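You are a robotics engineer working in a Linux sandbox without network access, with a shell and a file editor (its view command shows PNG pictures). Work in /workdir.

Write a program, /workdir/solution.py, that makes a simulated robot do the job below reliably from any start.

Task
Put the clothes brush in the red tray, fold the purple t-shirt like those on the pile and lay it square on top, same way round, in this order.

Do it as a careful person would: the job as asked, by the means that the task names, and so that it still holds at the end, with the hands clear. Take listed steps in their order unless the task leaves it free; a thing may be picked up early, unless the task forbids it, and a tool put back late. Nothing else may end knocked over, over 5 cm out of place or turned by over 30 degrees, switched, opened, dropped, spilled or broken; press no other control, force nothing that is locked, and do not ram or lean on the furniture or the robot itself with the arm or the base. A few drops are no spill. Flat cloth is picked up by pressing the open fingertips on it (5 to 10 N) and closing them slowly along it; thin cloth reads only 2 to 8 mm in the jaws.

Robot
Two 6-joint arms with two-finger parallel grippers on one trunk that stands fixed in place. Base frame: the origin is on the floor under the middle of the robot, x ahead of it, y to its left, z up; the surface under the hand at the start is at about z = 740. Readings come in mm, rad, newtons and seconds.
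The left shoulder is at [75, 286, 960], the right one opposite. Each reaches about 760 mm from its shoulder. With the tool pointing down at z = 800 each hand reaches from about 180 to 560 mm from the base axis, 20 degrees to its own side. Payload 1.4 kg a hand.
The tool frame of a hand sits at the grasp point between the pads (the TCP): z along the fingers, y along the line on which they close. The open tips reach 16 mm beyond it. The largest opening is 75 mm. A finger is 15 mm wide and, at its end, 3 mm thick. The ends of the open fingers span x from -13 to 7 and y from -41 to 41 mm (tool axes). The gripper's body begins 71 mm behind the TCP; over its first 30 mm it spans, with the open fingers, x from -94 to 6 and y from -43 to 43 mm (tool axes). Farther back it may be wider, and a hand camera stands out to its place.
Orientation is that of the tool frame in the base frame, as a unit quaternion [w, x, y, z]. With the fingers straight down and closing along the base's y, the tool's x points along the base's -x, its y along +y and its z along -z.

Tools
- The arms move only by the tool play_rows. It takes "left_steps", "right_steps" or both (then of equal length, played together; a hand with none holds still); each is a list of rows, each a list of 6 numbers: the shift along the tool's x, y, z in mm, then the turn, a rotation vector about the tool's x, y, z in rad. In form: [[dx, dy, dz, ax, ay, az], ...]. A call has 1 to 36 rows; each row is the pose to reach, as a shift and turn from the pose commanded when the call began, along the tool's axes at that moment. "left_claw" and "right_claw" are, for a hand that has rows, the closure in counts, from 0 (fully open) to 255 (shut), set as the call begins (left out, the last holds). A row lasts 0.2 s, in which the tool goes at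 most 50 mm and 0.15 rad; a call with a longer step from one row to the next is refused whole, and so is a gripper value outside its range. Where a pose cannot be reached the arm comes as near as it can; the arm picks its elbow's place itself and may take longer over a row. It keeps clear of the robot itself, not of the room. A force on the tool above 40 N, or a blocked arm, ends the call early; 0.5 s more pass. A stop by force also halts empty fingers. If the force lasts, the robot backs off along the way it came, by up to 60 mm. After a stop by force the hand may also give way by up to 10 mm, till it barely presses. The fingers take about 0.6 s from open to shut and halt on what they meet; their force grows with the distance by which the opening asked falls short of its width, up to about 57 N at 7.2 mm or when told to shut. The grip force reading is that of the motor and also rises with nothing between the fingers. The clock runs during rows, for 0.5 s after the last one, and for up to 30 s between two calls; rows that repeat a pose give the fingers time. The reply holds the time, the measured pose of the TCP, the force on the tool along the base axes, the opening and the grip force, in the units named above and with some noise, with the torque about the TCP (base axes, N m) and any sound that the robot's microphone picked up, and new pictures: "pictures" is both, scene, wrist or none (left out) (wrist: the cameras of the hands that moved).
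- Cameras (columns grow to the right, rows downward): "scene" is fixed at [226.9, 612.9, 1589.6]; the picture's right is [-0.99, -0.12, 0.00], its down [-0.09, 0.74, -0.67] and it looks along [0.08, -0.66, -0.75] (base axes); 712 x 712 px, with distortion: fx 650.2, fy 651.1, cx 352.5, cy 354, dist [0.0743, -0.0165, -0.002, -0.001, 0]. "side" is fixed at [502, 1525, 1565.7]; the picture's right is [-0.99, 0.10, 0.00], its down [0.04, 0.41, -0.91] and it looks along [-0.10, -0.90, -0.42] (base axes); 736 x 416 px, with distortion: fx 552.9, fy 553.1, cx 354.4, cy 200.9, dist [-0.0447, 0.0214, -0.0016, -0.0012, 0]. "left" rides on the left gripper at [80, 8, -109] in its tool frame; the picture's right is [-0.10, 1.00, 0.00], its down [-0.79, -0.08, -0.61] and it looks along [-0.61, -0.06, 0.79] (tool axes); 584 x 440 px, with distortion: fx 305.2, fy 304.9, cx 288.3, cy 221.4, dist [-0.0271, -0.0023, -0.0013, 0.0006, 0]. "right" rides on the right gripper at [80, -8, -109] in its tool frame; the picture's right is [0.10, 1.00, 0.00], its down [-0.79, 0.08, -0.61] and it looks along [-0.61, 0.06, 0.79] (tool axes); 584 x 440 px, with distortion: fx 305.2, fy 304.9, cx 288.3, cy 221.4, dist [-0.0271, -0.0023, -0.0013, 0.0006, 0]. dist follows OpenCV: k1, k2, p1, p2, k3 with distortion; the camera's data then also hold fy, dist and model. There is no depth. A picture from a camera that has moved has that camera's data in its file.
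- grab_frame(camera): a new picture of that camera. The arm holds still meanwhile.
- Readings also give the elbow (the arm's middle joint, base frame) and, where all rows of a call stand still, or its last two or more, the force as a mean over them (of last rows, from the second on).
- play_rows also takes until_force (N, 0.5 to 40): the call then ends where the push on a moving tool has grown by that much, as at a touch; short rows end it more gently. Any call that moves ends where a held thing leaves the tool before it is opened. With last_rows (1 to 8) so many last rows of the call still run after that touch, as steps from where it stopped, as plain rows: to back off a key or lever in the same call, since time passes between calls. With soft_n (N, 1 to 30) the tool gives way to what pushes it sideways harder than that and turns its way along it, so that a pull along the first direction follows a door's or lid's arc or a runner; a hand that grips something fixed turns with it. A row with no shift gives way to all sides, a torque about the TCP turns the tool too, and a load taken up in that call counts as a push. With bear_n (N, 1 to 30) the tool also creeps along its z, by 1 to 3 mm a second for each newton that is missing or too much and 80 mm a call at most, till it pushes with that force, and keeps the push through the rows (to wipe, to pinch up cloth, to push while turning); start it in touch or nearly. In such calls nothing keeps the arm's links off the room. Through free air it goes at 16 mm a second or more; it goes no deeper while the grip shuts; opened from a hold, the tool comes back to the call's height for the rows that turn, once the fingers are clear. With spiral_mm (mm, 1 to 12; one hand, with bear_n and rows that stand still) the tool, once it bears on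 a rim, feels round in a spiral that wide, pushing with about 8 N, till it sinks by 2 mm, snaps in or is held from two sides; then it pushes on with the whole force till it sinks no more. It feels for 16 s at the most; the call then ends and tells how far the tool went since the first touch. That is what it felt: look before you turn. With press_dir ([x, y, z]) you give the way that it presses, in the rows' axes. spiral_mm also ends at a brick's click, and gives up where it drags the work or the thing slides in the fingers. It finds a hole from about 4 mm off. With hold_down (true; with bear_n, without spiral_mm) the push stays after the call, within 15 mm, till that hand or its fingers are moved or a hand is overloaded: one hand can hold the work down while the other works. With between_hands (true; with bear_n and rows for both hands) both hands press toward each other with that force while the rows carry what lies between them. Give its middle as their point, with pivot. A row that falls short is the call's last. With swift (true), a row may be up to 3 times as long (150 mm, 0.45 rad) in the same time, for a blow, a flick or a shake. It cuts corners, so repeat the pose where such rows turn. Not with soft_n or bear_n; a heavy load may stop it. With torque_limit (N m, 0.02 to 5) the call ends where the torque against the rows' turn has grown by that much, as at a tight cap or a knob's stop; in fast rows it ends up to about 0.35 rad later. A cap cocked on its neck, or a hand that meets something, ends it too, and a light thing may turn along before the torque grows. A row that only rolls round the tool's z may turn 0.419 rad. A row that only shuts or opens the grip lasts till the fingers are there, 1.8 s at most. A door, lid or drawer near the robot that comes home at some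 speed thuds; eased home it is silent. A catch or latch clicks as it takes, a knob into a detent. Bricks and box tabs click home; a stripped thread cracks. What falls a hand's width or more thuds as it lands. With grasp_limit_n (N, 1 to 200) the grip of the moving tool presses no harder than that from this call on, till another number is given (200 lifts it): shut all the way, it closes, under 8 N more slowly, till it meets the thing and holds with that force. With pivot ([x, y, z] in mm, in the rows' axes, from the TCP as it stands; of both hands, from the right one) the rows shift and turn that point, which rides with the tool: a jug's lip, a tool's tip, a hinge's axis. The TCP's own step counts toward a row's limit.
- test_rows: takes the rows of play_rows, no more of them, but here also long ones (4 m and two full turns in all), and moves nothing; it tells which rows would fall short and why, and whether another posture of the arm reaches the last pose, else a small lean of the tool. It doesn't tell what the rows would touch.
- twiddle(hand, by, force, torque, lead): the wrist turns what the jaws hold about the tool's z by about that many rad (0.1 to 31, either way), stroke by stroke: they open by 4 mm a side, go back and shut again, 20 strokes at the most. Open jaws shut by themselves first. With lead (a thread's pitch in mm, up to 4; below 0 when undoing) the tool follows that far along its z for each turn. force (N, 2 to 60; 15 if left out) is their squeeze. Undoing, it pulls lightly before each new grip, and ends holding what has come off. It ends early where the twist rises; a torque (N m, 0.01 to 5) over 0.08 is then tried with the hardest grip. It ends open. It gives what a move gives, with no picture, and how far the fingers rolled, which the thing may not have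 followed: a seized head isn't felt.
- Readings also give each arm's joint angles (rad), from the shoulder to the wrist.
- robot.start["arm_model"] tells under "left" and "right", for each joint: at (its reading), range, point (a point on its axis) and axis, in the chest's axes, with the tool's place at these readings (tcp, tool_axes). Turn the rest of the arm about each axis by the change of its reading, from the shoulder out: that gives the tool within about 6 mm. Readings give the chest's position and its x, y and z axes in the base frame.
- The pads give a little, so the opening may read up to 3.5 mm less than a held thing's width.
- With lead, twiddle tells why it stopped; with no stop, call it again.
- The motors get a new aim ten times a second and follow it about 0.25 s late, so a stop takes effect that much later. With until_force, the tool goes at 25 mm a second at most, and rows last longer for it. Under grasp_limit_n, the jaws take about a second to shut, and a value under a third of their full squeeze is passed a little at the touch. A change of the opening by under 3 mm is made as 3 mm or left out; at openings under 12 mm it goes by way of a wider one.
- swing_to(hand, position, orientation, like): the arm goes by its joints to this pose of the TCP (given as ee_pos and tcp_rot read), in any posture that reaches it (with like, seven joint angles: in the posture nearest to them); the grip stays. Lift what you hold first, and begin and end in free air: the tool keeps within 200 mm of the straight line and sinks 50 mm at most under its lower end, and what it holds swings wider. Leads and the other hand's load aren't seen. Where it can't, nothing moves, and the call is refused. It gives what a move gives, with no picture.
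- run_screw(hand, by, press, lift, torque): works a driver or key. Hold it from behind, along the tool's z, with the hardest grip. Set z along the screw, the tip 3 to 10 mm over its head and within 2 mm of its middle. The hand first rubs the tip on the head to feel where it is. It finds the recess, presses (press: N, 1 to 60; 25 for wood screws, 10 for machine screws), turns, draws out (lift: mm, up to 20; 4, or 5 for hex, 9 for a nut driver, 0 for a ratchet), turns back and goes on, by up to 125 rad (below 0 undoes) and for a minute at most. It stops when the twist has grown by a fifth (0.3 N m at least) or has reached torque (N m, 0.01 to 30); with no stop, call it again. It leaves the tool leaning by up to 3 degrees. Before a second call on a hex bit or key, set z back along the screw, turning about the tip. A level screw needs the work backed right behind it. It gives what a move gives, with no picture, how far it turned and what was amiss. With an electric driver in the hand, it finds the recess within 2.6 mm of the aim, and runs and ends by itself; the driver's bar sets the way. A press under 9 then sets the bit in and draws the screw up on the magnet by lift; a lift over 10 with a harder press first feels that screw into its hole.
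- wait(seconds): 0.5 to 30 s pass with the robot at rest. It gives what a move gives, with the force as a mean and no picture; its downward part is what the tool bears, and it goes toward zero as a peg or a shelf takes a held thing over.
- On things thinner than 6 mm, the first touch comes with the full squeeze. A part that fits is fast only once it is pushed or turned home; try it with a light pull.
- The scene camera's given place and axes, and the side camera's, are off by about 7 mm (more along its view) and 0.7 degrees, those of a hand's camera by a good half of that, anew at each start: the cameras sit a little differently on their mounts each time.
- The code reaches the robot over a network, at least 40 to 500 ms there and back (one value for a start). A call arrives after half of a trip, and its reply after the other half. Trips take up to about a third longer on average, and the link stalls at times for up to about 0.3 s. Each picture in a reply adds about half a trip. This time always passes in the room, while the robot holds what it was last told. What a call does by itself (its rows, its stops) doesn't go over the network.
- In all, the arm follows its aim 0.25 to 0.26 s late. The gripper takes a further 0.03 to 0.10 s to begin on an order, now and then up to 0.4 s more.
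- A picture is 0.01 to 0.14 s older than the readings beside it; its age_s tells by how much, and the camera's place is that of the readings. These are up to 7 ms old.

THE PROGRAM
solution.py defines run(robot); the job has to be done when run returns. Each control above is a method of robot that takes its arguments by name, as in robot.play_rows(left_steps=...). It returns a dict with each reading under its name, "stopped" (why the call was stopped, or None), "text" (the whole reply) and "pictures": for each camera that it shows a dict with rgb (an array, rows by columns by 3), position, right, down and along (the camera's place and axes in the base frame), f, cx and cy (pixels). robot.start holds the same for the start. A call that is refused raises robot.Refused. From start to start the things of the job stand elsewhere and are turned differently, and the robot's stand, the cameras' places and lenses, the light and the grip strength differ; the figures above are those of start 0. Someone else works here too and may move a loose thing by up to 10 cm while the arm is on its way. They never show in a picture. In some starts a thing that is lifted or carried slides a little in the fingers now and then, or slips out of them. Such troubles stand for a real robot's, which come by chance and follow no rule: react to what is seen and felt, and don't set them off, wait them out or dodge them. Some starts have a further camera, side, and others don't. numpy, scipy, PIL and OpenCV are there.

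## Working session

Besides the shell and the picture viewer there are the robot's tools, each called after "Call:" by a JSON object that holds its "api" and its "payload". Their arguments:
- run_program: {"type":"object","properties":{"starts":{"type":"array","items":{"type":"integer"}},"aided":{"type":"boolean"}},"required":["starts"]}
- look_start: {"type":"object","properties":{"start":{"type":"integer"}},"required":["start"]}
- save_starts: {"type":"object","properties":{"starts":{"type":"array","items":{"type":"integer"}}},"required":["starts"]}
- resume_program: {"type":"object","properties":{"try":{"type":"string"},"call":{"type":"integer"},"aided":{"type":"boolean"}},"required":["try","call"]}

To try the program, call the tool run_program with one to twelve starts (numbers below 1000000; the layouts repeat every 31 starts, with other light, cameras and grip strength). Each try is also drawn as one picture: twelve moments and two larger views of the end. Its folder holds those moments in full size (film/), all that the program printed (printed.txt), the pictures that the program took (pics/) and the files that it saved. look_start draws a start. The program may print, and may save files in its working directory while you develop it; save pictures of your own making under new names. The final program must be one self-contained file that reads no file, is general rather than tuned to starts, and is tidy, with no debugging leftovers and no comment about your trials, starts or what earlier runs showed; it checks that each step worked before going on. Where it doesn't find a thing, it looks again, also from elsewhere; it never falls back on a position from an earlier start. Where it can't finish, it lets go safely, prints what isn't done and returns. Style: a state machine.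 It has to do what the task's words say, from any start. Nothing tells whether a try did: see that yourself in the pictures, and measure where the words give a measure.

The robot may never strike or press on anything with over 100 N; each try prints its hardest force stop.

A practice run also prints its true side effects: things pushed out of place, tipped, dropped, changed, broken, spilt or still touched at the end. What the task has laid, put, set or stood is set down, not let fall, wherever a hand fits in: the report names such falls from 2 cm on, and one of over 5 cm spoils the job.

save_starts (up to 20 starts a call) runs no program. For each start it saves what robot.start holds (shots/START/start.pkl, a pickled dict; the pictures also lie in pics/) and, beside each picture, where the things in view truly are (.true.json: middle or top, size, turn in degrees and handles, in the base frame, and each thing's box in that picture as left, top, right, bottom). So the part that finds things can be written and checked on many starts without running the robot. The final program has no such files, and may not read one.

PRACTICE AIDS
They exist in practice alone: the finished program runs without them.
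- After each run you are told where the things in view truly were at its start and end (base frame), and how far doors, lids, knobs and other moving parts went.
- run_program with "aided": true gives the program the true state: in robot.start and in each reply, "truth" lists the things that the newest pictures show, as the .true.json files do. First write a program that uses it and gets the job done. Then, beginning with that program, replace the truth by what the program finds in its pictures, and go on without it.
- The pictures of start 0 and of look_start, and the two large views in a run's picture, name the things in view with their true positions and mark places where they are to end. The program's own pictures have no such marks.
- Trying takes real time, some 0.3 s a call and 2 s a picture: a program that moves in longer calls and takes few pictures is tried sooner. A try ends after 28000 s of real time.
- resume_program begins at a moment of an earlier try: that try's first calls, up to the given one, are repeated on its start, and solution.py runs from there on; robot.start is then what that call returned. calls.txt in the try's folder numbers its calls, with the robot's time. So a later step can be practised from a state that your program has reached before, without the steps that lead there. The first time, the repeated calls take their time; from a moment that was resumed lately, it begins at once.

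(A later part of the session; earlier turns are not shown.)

View /workdir/view/a.png

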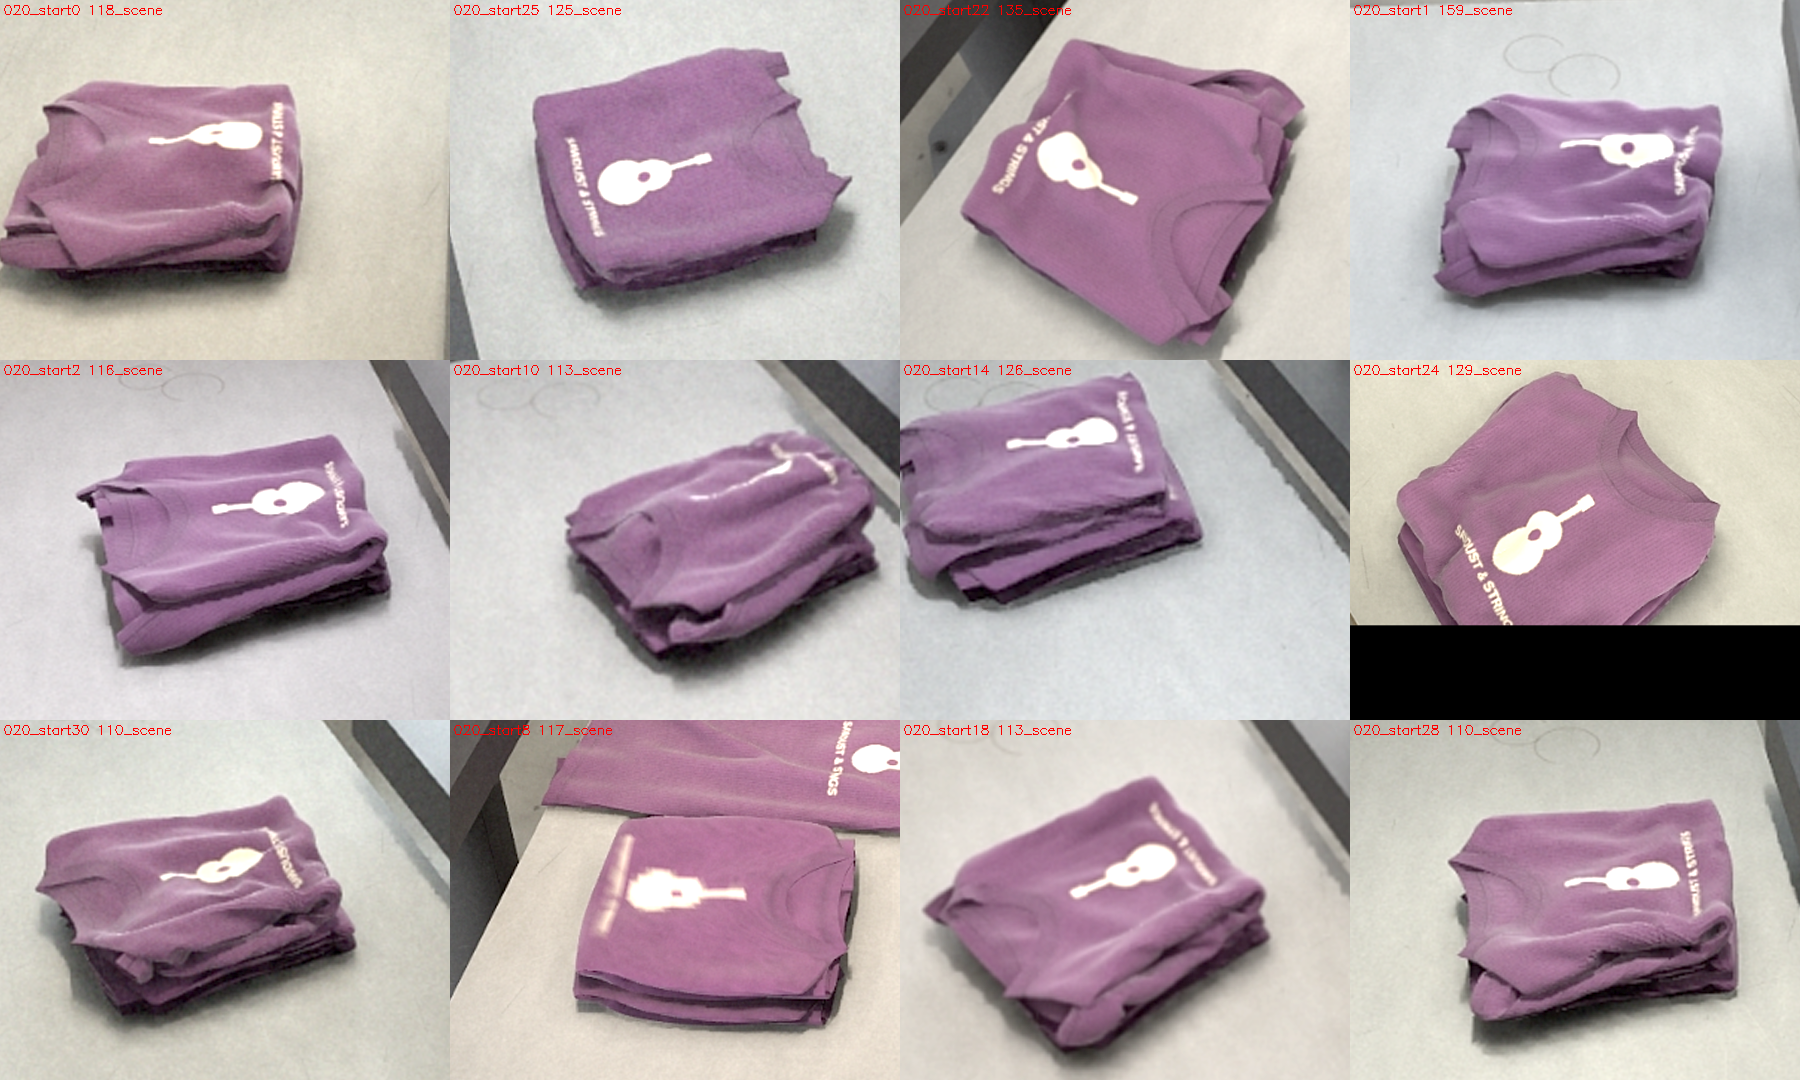

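View /workdir/view/b.png

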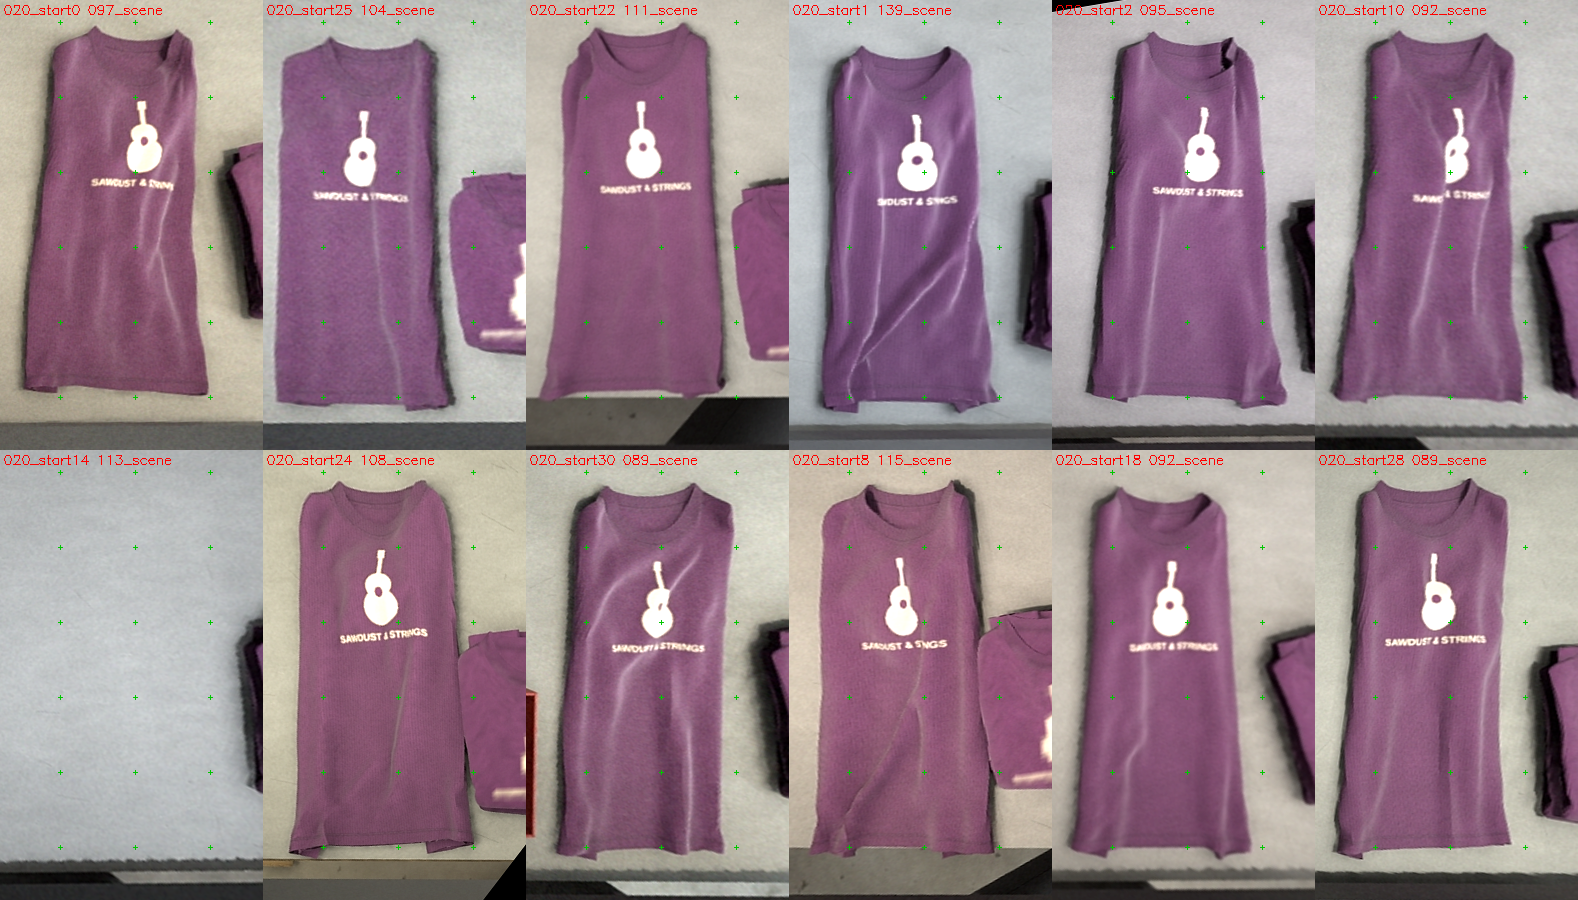

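```bash
cd /workdir; awk '/STATE find_flat_shirt/{f=1} f' runs/020_start18/log.txt | cut -c1-190 | grep -v "truth \(red\|clothes\)"
```

```text
STATE find_flat_shirt 84.9 cpu 2.1
find ['shirt'] [172.1  22.2  -1.7] 0.64
   truth shirt {'own_corners': [[179.0, 196.0, 742.0], [200.0, -167.0, 743.0], [559.0, -254.0, 742.0], [569.0, 284.0, 742.0]], 'corners': [[200.0, -167.0, 743.0], [559.0, -254.0, 742.0], [56
   truth folded purple t-shirt [385.0, -429.0, 771.0] -2.0 0
   truth folded purple t-shirt [382.0, -428.0, 750.0] -4.0 0
STATE fold_side 84.9 cpu 2.2
[35] move<travel<pinch<fold_side rows=21 t=90.9 real=6 stop=None
    left tip [633.2 100.2 761.1] off [-1.4 -0.4  1.6] lag [0. 0. 0.] rot [-0.1  0.3 -0.1] F [2.6, -0.4, 1.3] w 45.8 0.1
    right tip [207.9 129.5 758.2] off [-0.1  0.1  0.5] lag [0. 0. 0.] rot [ 0.1 -0.3  0.2] F [0.1, 0.3, 0.4] w 46.2 0.0
has_moved ('shirt',) False
[36] move<pinch<fold_side<g rows=3 t=92.7 real=12 stop=None
    left tip [641.6 100.1 744.6] off [ 7.  -0.6 17.1] lag [0. 0. 0.] rot [-0.7 -1.4  0.1] F [5.3, -2.7, 4.3] w 45.8 0.1
    right tip [206.6 132.7 749.9] off [-1.4  3.3 24.2] lag [0. 0. 0.] rot [ 0.9  0.5 -0. ] F [2.1, 0.8, 6.6] w 46.2 0.0
[37] grip<pinch<fold_side<g rows=1 t=95.6 real=39 stop=None
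    left tip [642.1  97.4 744.4] off [ 7.5 -3.3 16.9] lag [0. 0. 0.] rot [-0.8 -1.8 -0.1] F [0.8, -0.3, 4.1] w 3.5 37.1
    right tip [207.4 135.7 749.6] off [-0.6  6.3 23.9] lag [0. 0. 0.] rot [ 1.6  0.9 -0.2] F [-1.0, -2.9, 7.8] w 3.8 36.7
[38] move<fold_side<g<<module> rows=11 t=98.6 real=40 stop=None
    left tip [631.  -64.4 923.8] off [ -3.6   3.6 -12. ] lag [0. 0. 0.] rot [0.9 1.9 0.3] F [0.5, -0.6, 0.0] w 3.5 37.4
    right tip [207.9 -54.1 928.4] off [-0.1 -2.1 -3.9] lag [0. 0. 0.] rot [-1.2 -0.2 -0.2] F [1.6, 1.2, -1.0] w 3.8 36.2
[39] move<fold_side<g<<module> rows=13 t=102.0 real=45 stop=None
    left tip [634.4 126.8 750. ] off [-0.2 -5.2  1.9] lag [0. 0. 0.] rot [-0.6 -0.1 -0.9] F [1.1, -0.6, 0.6] w 3.5 36.6
    right tip [208.4 148.1 753.5] off [0.4 0.1 7.7] lag [0. 0. 0.] rot [ 0.9 -0.2  0.1] F [-2.7, -5.1, 2.2] w 3.8 36.6
[40] grip<fold_side<g<<module> rows=1 t=103.3 real=17 stop=None
    left tip [635.7 131.3 749.4] off [ 1.1 -0.7  1.3] lag [0. 0. 0.] rot [-0.  -0.2 -0.1] F [1.2, 0.1, 0.9] w 45.8 0.1
    right tip [210.7 153.  753.3] off [2.7 5.  7.5] lag [0. 0. 0.] rot [ 1.4 -0.4  0.2] F [0.7, 1.5, 2.8] w 45.5 0.0
[41] move<travel<fold_side<g rows=9 t=105.9 real=13 stop=None
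    left tip [489.2 320.8 885.4] off [ 2.5  0.8 -0.1] lag [0. 0. 0.] rot [-0.  -0.2  0.1] F [2.5, -0.4, -0.2] w 45.8 0.0
    right tip [ 290.1 -116.6  872.6] off [ 0.1  3.4 -1.4] lag [0. 0. 0.] rot [ 0.1  0.3 -0.1] F [2.4, 2.7, 0.3] w 45.5 0.0
STATE find_flat_shirt 105.9 cpu 2.4
[42] move<travel<park<look rows=13 t=109.3 real=6 stop=None
    left tip [ 83.9 573.9 904.2] off [ 0.1  2.1 -0.1] lag [0. 0. 0.] rot [ 0.2  0.1 -0.4] F [0.6, 4.8, 0.4] w 45.8 0.1
    right tip [  84.5 -573.   903.9] off [ 0.7 -1.2 -0.4] lag [0. 0. 0.] rot [ 0.2  0.2 -0.1] F [1.5, -0.2, 0.0] w 45.5 0.0
find ['onceL'] [177.6  36.6   1.5] 0.68
   truth shirt {'own_corners': [[173.0, 109.0, 742.0], [183.0, -125.0, 742.0], [571.0, -224.0, 742.0], [553.0, -15.0, 741.0]], 'corners': [[571.0, -224.0, 742.0], [675.0, 111.0, 747.0], [185
   truth folded purple t-shirt [385.0, -429.0, 771.0] -2.0 0
   truth folded purple t-shirt [382.0, -428.0, 750.0] -4.0 0
STATE fold_side 109.3 cpu 2.5
[43] move<travel<pinch<fold_side rows=22 t=115.0 real=6 stop=None
    right tip [639.6 -42.  763.8] off [-0.2  1.6  3.7] lag [0. 0. 0.] rot [ 0.  -0.2  0.2] F [7.1, 3.6, -1.3] w 45.5 0.0
    left tip [209.5 -69.8 761.5] off [1.5 0.8 3.8] lag [0. 0. 0.] rot [-0.3 -0.3 -0. ] F [1.4, -0.3, 0.1] w 45.8 0.0
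has_moved ('shirt',) False
[44] move<pinch<fold_side<g rows=3 t=116.8 real=9 stop=None
    right tip [646.5 -38.1 746.9] off [ 6.7  5.5 18.8] lag [0. 0. 0.] rot [ 0.8 -1.8  0.3] F [0.5, 1.0, 3.3] w 45.5 0.1
    left tip [208.4 -72.3 741.9] off [ 0.4 -1.6 16.2] lag [0. 0. 0.] rot [-0.8  0.1  0.1] F [0.0, 1.4, 5.8] w 45.8 0.2
[45] grip<pinch<fold_side<g rows=1 t=120.1 real=47 stop=None
    right tip [649.  -36.4 746.4] off [ 9.2  7.2 18.3] lag [0. 0. 0.] rot [ 1.4 -2.2  0.4] F [0.4, 0.8, 4.3] w 1.8 37.0
    left tip [208.1 -75.8 741.9] off [ 0.1 -5.1 16.2] lag [0. 0. 0.] rot [-1.6  0.6  0.2] F [0.8, 1.4, 5.6] w 3.1 36.9
[46] move<fold_side<g<<module> rows=11 t=123.0 real=36 stop=None
    right tip [637.8 130.3 934. ] off [-2.  -0.5 -2.4] lag [0. 0. 0.] rot [-0.3  0.7  0. ] F [-4.8, -3.5, -0.8] w 1.8 37.4
    left tip [207.1 116.  927.8] off [-0.9  1.2 -4.4] lag [0. 0. 0.] rot [ 0.8  0.  -0.2] F [-0.2, -1.0, -0.3] w 3.1 36.7
[47] move<fold_side<g<<module> rows=13 t=126.5 real=45 stop=None
    right tip [641.4 -62.3 750.8] off [1.6 6.9 2.7] lag [0. 0. 0.] rot [ 0.4 -0.7  0.7] F [-5.2, -0.4, 1.3] w 1.8 37.2
    left tip [209.  -83.9 749.1] off [1.  1.3 3.4] lag [0. 0. 0.] rot [-0.6 -0.1 -0. ] F [0.2, 2.0, 0.8] w 3.1 36.6
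[48] grip<fold_side<g<<module> rows=1 t=127.9 real=17 stop=None
    left tip [209.7 -84.8 748.1] off [1.7 0.4 2.4] lag [0. 0. 0.] rot [-0.4  0.1 -0.1] F [-1.8, 1.0, -0.4] w 45.8 0.1
    right tip [641.3 -65.8 748.4] off [1.5 3.4 0.3] lag [0. 0. 0.] rot [ 0.3 -0.5  0.3] F [2.0, 1.6, 0.7] w 45.8 0.0
[49] move<travel<fold_side<g rows=9 t=130.5 real=18 stop=None
    left tip [291.2 118.  873. ] off [ 1.2 -2.  -1. ] lag [0. 0. 0.] rot [-0.2 -0.1  0. ] F [2.2, -2.1, 0.4] w 45.8 0.1
    right tip [ 491.  -316.2  884.4] off [ 4.2  3.8 -1.1] lag [0. 0. 0.] rot [-0.4 -0.3  0.3] F [2.9, -0.5, -0.4] w 45.8 0.1
STATE find_strip 130.5 cpu 2.7
[50] move<travel<park<look rows=13 t=133.9 real=5 stop=None
    left tip [ 83.6 572.5 904.1] off [-0.2  0.8 -0.2] lag [0. 0. 0.] rot [0.  0.2 0.1] F [0.3, 3.9, 1.0] w 45.8 0.0
    right tip [  86.1 -575.4  903.7] off [ 2.3 -3.6 -0.5] lag [0. 0. 0.] rot [-0.5 -0.1  0.2] F [0.7, -2.3, -1.0] w 45.8 0.0
find ['strip'] [184.7  29.1  -1.5] 0.57
find ['pile'] [ 388.6 -422.3   -2.9] 1.0
   truth shirt {'own_corners': [[183.0, 110.0, 742.0], [180.0, -49.0, 742.0], [546.0, 83.0, 745.0], [555.0, -37.0, 741.0]], 'corners': [[645.0, -58.0, 747.0], [657.0, 110.0, 760.0], [194.0, 
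   truth folded purple t-shirt [385.0, -429.0, 771.0] -2.0 0
   truth folded purple t-shirt [382.0, -428.0, 750.0] -4.0 0
STATE fetch_pile 133.9 cpu 3.0
[51] move<travel<push_pile<fetch_pile rows=9 t=137.0 real=3 stop=None
    right tip [ 365.4 -567.4  816.4] off [-2.7 -1.5  1.4] lag [0. 0. 0.] rot [-0.1  0.1 -0.1] F [-3.8, 4.9, 0.2] w 74.9 0.0
has_moved ('pile',) False
[52] move<push_pile<fetch_pile<g rows=4 t=139.0 real=2 stop=None
    right tip [ 370.6 -567.1  752.7] off [ 2.6 -1.2  2.7] lag [2.7 1.5 0. ] rot [-0.2 -0.1 -0.1] F [-0.9, -0.6, 1.0] w 74.9 0.0
[53] move<push_pile<fetch_pile<g rows=18 t=143.4 real=10 stop=None
    right tip [ 413.3 -348.5  749.5] off [ 6.3 -6.1 -0.5] lag [ 2.7  1.5 -1.3] rot [-1.2 -0.5 -0.4] F [1.0, -1.0, 2.5] w 74.9 0.1
[54] move<shift<settle<push_pile rows=1 t=144.4 real=2 stop=None
    right tip [ 408.3 -341.7  749.6] off [ 1.4  0.7 -0.4] lag [-3.6  7.6 -0.8] rot [-1.1 -0.7 -0.2] F [1.8, -2.1, 0.2] w 74.9 0.1
[55] move<push_pile<fetch_pile<g rows=6 t=146.5 real=3 stop=None
    right tip [ 371.9 -357.7  896.3] off [-5.5  7.  -3.7] lag [-3.6  7.6 -0.8] rot [-0.4  0.5  0. ] F [-1.2, 1.3, -2.4] w 74.9 0.0
STATE find_strip 146.5 cpu 3.0
[56] move<travel<park<look rows=9 t=149.0 real=4 stop=None
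    right tip [  84.2 -571.3  904.5] off [0.4 0.4 0.2] lag [0. 0. 0.] rot [0.3 0.2 0. ] F [-0.4, -2.7, 0.9] w 74.9 0.0
find ['strip'] [184.   29.   -1.5] 0.57
find ['pile'] [ 386.6 -226.9   11. ] 0.94
   truth shirt {'own_corners': [[183.0, 110.0, 742.0], [180.0, -49.0, 742.0], [546.0, 83.0, 745.0], [555.0, -37.0, 741.0]], 'corners': [[645.0, -58.0, 747.0], [657.0, 110.0, 760.0], [194.0, 
STATE fold_onto_pile 149.0 cpu 3.3
section (array([437. ,  27.4,  -1.5]), np.float64(191.45777311198037))
[57] move<travel<pinch<fold_onto_pile rows=26 t=155.6 real=9 stop=None
    left tip [438.2  74.1 768.7] off [-0.   1.   3.8] lag [0. 0. 0.] rot [-0.2  0.2  0.2] F [0.3, -0.6, 2.0] w 74.9 0.1
    right tip [438.  -17.3 765.7] off [2.2 1.  3.4] lag [0. 0. 0.] rot [ 0.3 -0.2  0.3] F [1.1, 1.3, 1.4] w 74.9 0.1
has_moved ('shirt',) False
[58] move<pinch<fold_onto_pile<g rows=4 t=157.6 real=14 stop=None
    left tip [443.7  66.2 743.4] off [ 5.5 -6.9 20.5] lag [0. 0. 0.] rot [-2.4 -1.3 -0.4] F [-5.3, 2.2, 8.7] w 74.9 0.0
    right tip [437.7 -16.1 746.3] off [ 1.9  2.3 25.9] lag [0. 0. 0.] rot [ 0.5 -0.3  0.2] F [-5.5, -4.4, 11.6] w 74.9 0.4
[59] grip<pinch<fold_onto_pile<g rows=1 t=161.0 real=57 stop=None
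    left tip [447.6  62.9 743.7] off [  9.4 -10.2  20.9] lag [0. 0. 0.] rot [-3.5 -1.8 -0.7] F [-1.3, 0.1, 6.6] w 6.6 40.0
    right tip [445.   -7.9 746. ] off [ 9.2 10.4 25.6] lag [0. 0. 0.] rot [ 2.3 -1.7 -0. ] F [-2.1, -1.4, 8.3] w 6.6 36.9
[60] move<fold_onto_pile<g<<module> rows=10 t=163.8 real=61 stop=None
    left tip [ 459.8   64.5 1018. ] off [-3.1  2.4 -7.6] lag [0. 0. 0.] rot [-0.1  2.   0.2] F [-2.1, 1.2, -1.8] w 6.6 39.1
    right tip [ 458.1  -15.3 1010.9] off [ -2.9  -6.6 -12.9] lag [0. 0. 0.] rot [-1.   1.8 -0.8] F [1.5, -1.2, -2.7] w 5.9 53.0
[61] move<fold_onto_pile<g<<module> rows=9 t=166.3 real=56 stop=None
    left tip [ 517.5 -164.1 1030.9] off [-3.4  0.6 15.5] lag [0.  0.  7.6] rot [-1.   0.3 -0.7] F [-3.3, 5.4, -0.6] w 6.6 38.9
    right tip [ 528.8 -241.9 1014.8] off [-5.6 -7.6  1.1] lag [ 0.   0.  12.9] rot [-1.   2.4 -1.7] F [-1.6, -0.7, -1.9] w 5.9 53.3
[62] move<shift<fold_onto_pile<g rows=3 t=167.7 real=26 stop=None
    left tip [ 522.2 -165.1 1027.1] off [ 1.4 -0.3 11.7] lag [ 2.4 -0.4 -4.8] rot [-1.7 -0.4 -0.3] F [-0.2, 0.8, 2.3] w 6.6 38.3
    right tip [ 532.1 -242.9 1010.6] off [-2.2 -8.6 -3.1] lag [ 3.9  5.4 12. ] rot [-1.4  2.9 -2.2] F [-0.7, -2.4, -4.1] w 5.9 52.9
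[63] move<fold_onto_pile<g<<module> rows=13 t=171.3 real=78 stop=None
    left tip [ 342.9 -200.3  861.5] off [ 4.6 -0.  11.1] lag [ 0.7 -0.1 -1.4] rot [-0.9 -0.9 -0.1] F [-3.7, 9.0, 2.0] w 6.6 38.4
    right tip [ 353.7 -277.4  848.7] off [ 1.9 -7.7  0.5] lag [1.2 1.6 3.6] rot [-1.7  0.3 -1.6] F [6.9, -4.3, -2.4] w 5.9 53.2
[64] move<fold_onto_pile<g<<module> rows=5 t=173.1 real=45 stop=None
    left tip [ 291.3 -210.   811.9] off [ 2.1 -0.2  6.9] lag [ -3.9  -0.1 -12.5] rot [-1.9 -0.4  0.9] F [-3.1, 12.9, 8.6] w 6.6 38.4
    right tip [ 304.7 -295.1  802.2] off [  2.  -15.8  -0.7] lag [-0.8  9.3  3.1] rot [-5.6  0.1 -3.9] F [5.9, -10.8, -6.2] w 5.9 53.1
[65] grip<fold_onto_pile<g<<module> rows=1 t=174.3 real=23 stop=None
    left tip [ 292.2 -210.1  809. ] off [ 3.  -0.4  4. ] lag [ -3.9  -0.1 -12.5] rot [-2.  -0.5  1. ] F [-2.1, 9.2, 6.1] w 30.4 0.0
    right tip [ 303.2 -295.5  801. ] off [  0.5 -16.2  -2. ] lag [-0.8  9.3  3.1] rot [-6.2  0.1 -3.6] F [3.2, -8.1, -6.3] w 31.1 1.6
[66] move<fold_onto_pile<g<<module> rows=5 t=176.1 real=23 stop=None
    left tip [ 298.2 -199.3  890.4] off [-3.8 -2.2 -9.6] lag [ -3.9  -0.1 -12.5] rot [-1.  -0.2  0.3] F [0.4, -3.3, -0.2] w 30.4 0.4
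    right tip [ 316.7 -280.9  895.7] off [-2.6  5.3 -2.3] lag [-0.8  9.3  3.1] rot [-1.7  0.3 -0.1] F [-1.8, 0.8, -1.9] w 31.1 0.1
[67] move<travel<fold_onto_pile<g rows=11 t=179.0 real=7 stop=None
    left tip [303.4  95.1 915. ] off [ 0.7 -1.8  0.4] lag [0. 0. 0.] rot [-0.  -0.2 -0.6] F [2.5, -2.1, 0.1] w 30.4 0.0
    right tip [ 322.3 -378.   913.8] off [-0.3  1.  -0.4] lag [0. 0. 0.] rot [ 0.1 -0.4  0.7] F [-2.7, 1.7, -2.8] w 31.1 0.0
[68] move<travel<park<check_stack rows=17 t=183.1 real=5 stop=None
    left tip [ 85.2 573.9 904.8] off [1.4 2.2 0.5] lag [0. 0. 0.] rot [ 0.2 -0.  -0.3] F [1.0, -0.1, -1.7] w 30.4 0.1
    right tip [  86.2 -572.1  905.4] off [ 2.4 -0.4  1.2] lag [0. 0. 0.] rot [ 0.  -0.3  0.5] F [-0.6, 2.9, -1.0] w 31.1 0.0
[69] move<travel<closeups<check_stack rows=13 t=186.6 real=3 stop=None
    right tip [ 243.1 -255.8 1012.1] off [ 0.5 -0.9 -2.3] lag [0. 0. 0.] rot [-0.   0.2 -0. ] F [-2.0, -0.3, -3.0] w 31.1 0.1
[70] move<travel<park<closeups rows=12 t=190.5 real=4 stop=None
    right tip [  84.1 -572.4  905.2] off [ 0.3 -0.6  1. ] lag [0. 0. 0.] rot [-0.6 -0.1 -0. ] F [0.3, -1.7, 2.2] w 31.1 0.1
STATE check_stack 190.5 cpu 3.6
   truth shirt {'own_corners': [[471.0, -101.0, 786.0], [531.0, -306.0, 775.0], [397.0, -187.0, 796.0], [430.0, -252.0, 786.0]], 'corners': [[292.0, -348.0, 805.0], [530.0, -316.0, 770.0], [
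STATE return_pile 190.5 cpu 3.6
[71] move<travel<push_pile<return_pile rows=25 t=196.6 real=7 stop=None
    right tip [361.6 -83.5 818.3] off [-3.8  0.3  1.5] lag [0. 0. 0.] rot [ 0.   0.2 -0.1] F [-0.7, -0.7, 0.1] w 74.9 0.0
has_moved ('pile',) False
[72] move<push_pile<return_pile<g rows=4 t=198.6 real=2 stop=None
    right tip [368.  -81.  754.7] off [2.6 2.9 2.9] lag [ 3.8 -0.3  0. ] rot [ 0.6 -0.1 -0. ] F [0.3, 0.0, 1.8] w 74.9 0.1
[73] move<push_pile<return_pile<g rows=18 t=202.9 real=71 stop=None
    right tip [ 405.6 -302.7  747.2] off [ 4.6  5.1 -4.6] lag [ 3.8 -0.3 -1.4] rot [ 1.2 -0.2  0.6] F [4.2, 1.7, -1.7] w 74.9 0.0
[74] move<shift<settle<push_pile rows=1 t=203.8 real=15 stop=None
    right tip [ 401.3 -308.9  751.2] off [ 0.3 -1.1 -0.6] lag [-0.9 -5.4  3.2] rot [ 1.1 -0.1  0.3] F [1.9, 1.0, -0.7] w 74.9 0.1
[75] move<push_pile<return_pile<g rows=6 t=206.0 real=10 stop=None
    right tip [ 366.6 -286.1  901.3] off [-1.  -5.2 -0.5] lag [-0.9 -5.4  3.2] rot [0.5 0.4 0. ] F [2.9, -0.3, -0.4] w 74.9 0.0
[76] move<travel<park<check_stack rows=21 t=211.0 real=5 stop=None
    right tip [  84.2 -572.9  903.8] off [ 0.5 -1.2 -0.4] lag [0. 0. 0.] rot [0.1 0.1 0.4] F [0.3, 0.8, -0.6] w 74.9 0.1
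[77] move<travel<closeups<check_stack rows=11 t=213.9 real=5 stop=None
    right tip [ 240.9 -416.8 1012.3] off [-1.3 -2.1 -2.1] lag [0. 0. 0.] rot [-0.1  0.3 -0.7] F [-0.6, -1.4, -1.4] w 74.9 0.0
[78] move<travel<park<closeups rows=10 t=217.5 real=3 stop=None
    right tip [  85.6 -572.4  906.5] off [ 1.8 -0.6  2.3] lag [0. 0. 0.] rot [-0.5 -0.1  0.5] F [0.4, -0.4, 1.0] w 74.9 0.0
STATE check_stack 217.5 cpu 3.7
   truth shirt {'own_corners': [[519.0, -317.0, 785.0], [513.0, -532.0, 766.0], [424.0, -378.0, 796.0], [435.0, -450.0, 786.0]], 'corners': [[509.0, -541.0, 762.0], [519.0, -317.0, 785.0], [
   truth folded purple t-shirt [396.0, -412.0, 771.0] -4.0 0
   truth folded purple t-shirt [393.0, -418.0, 750.0] -6.0 0
```

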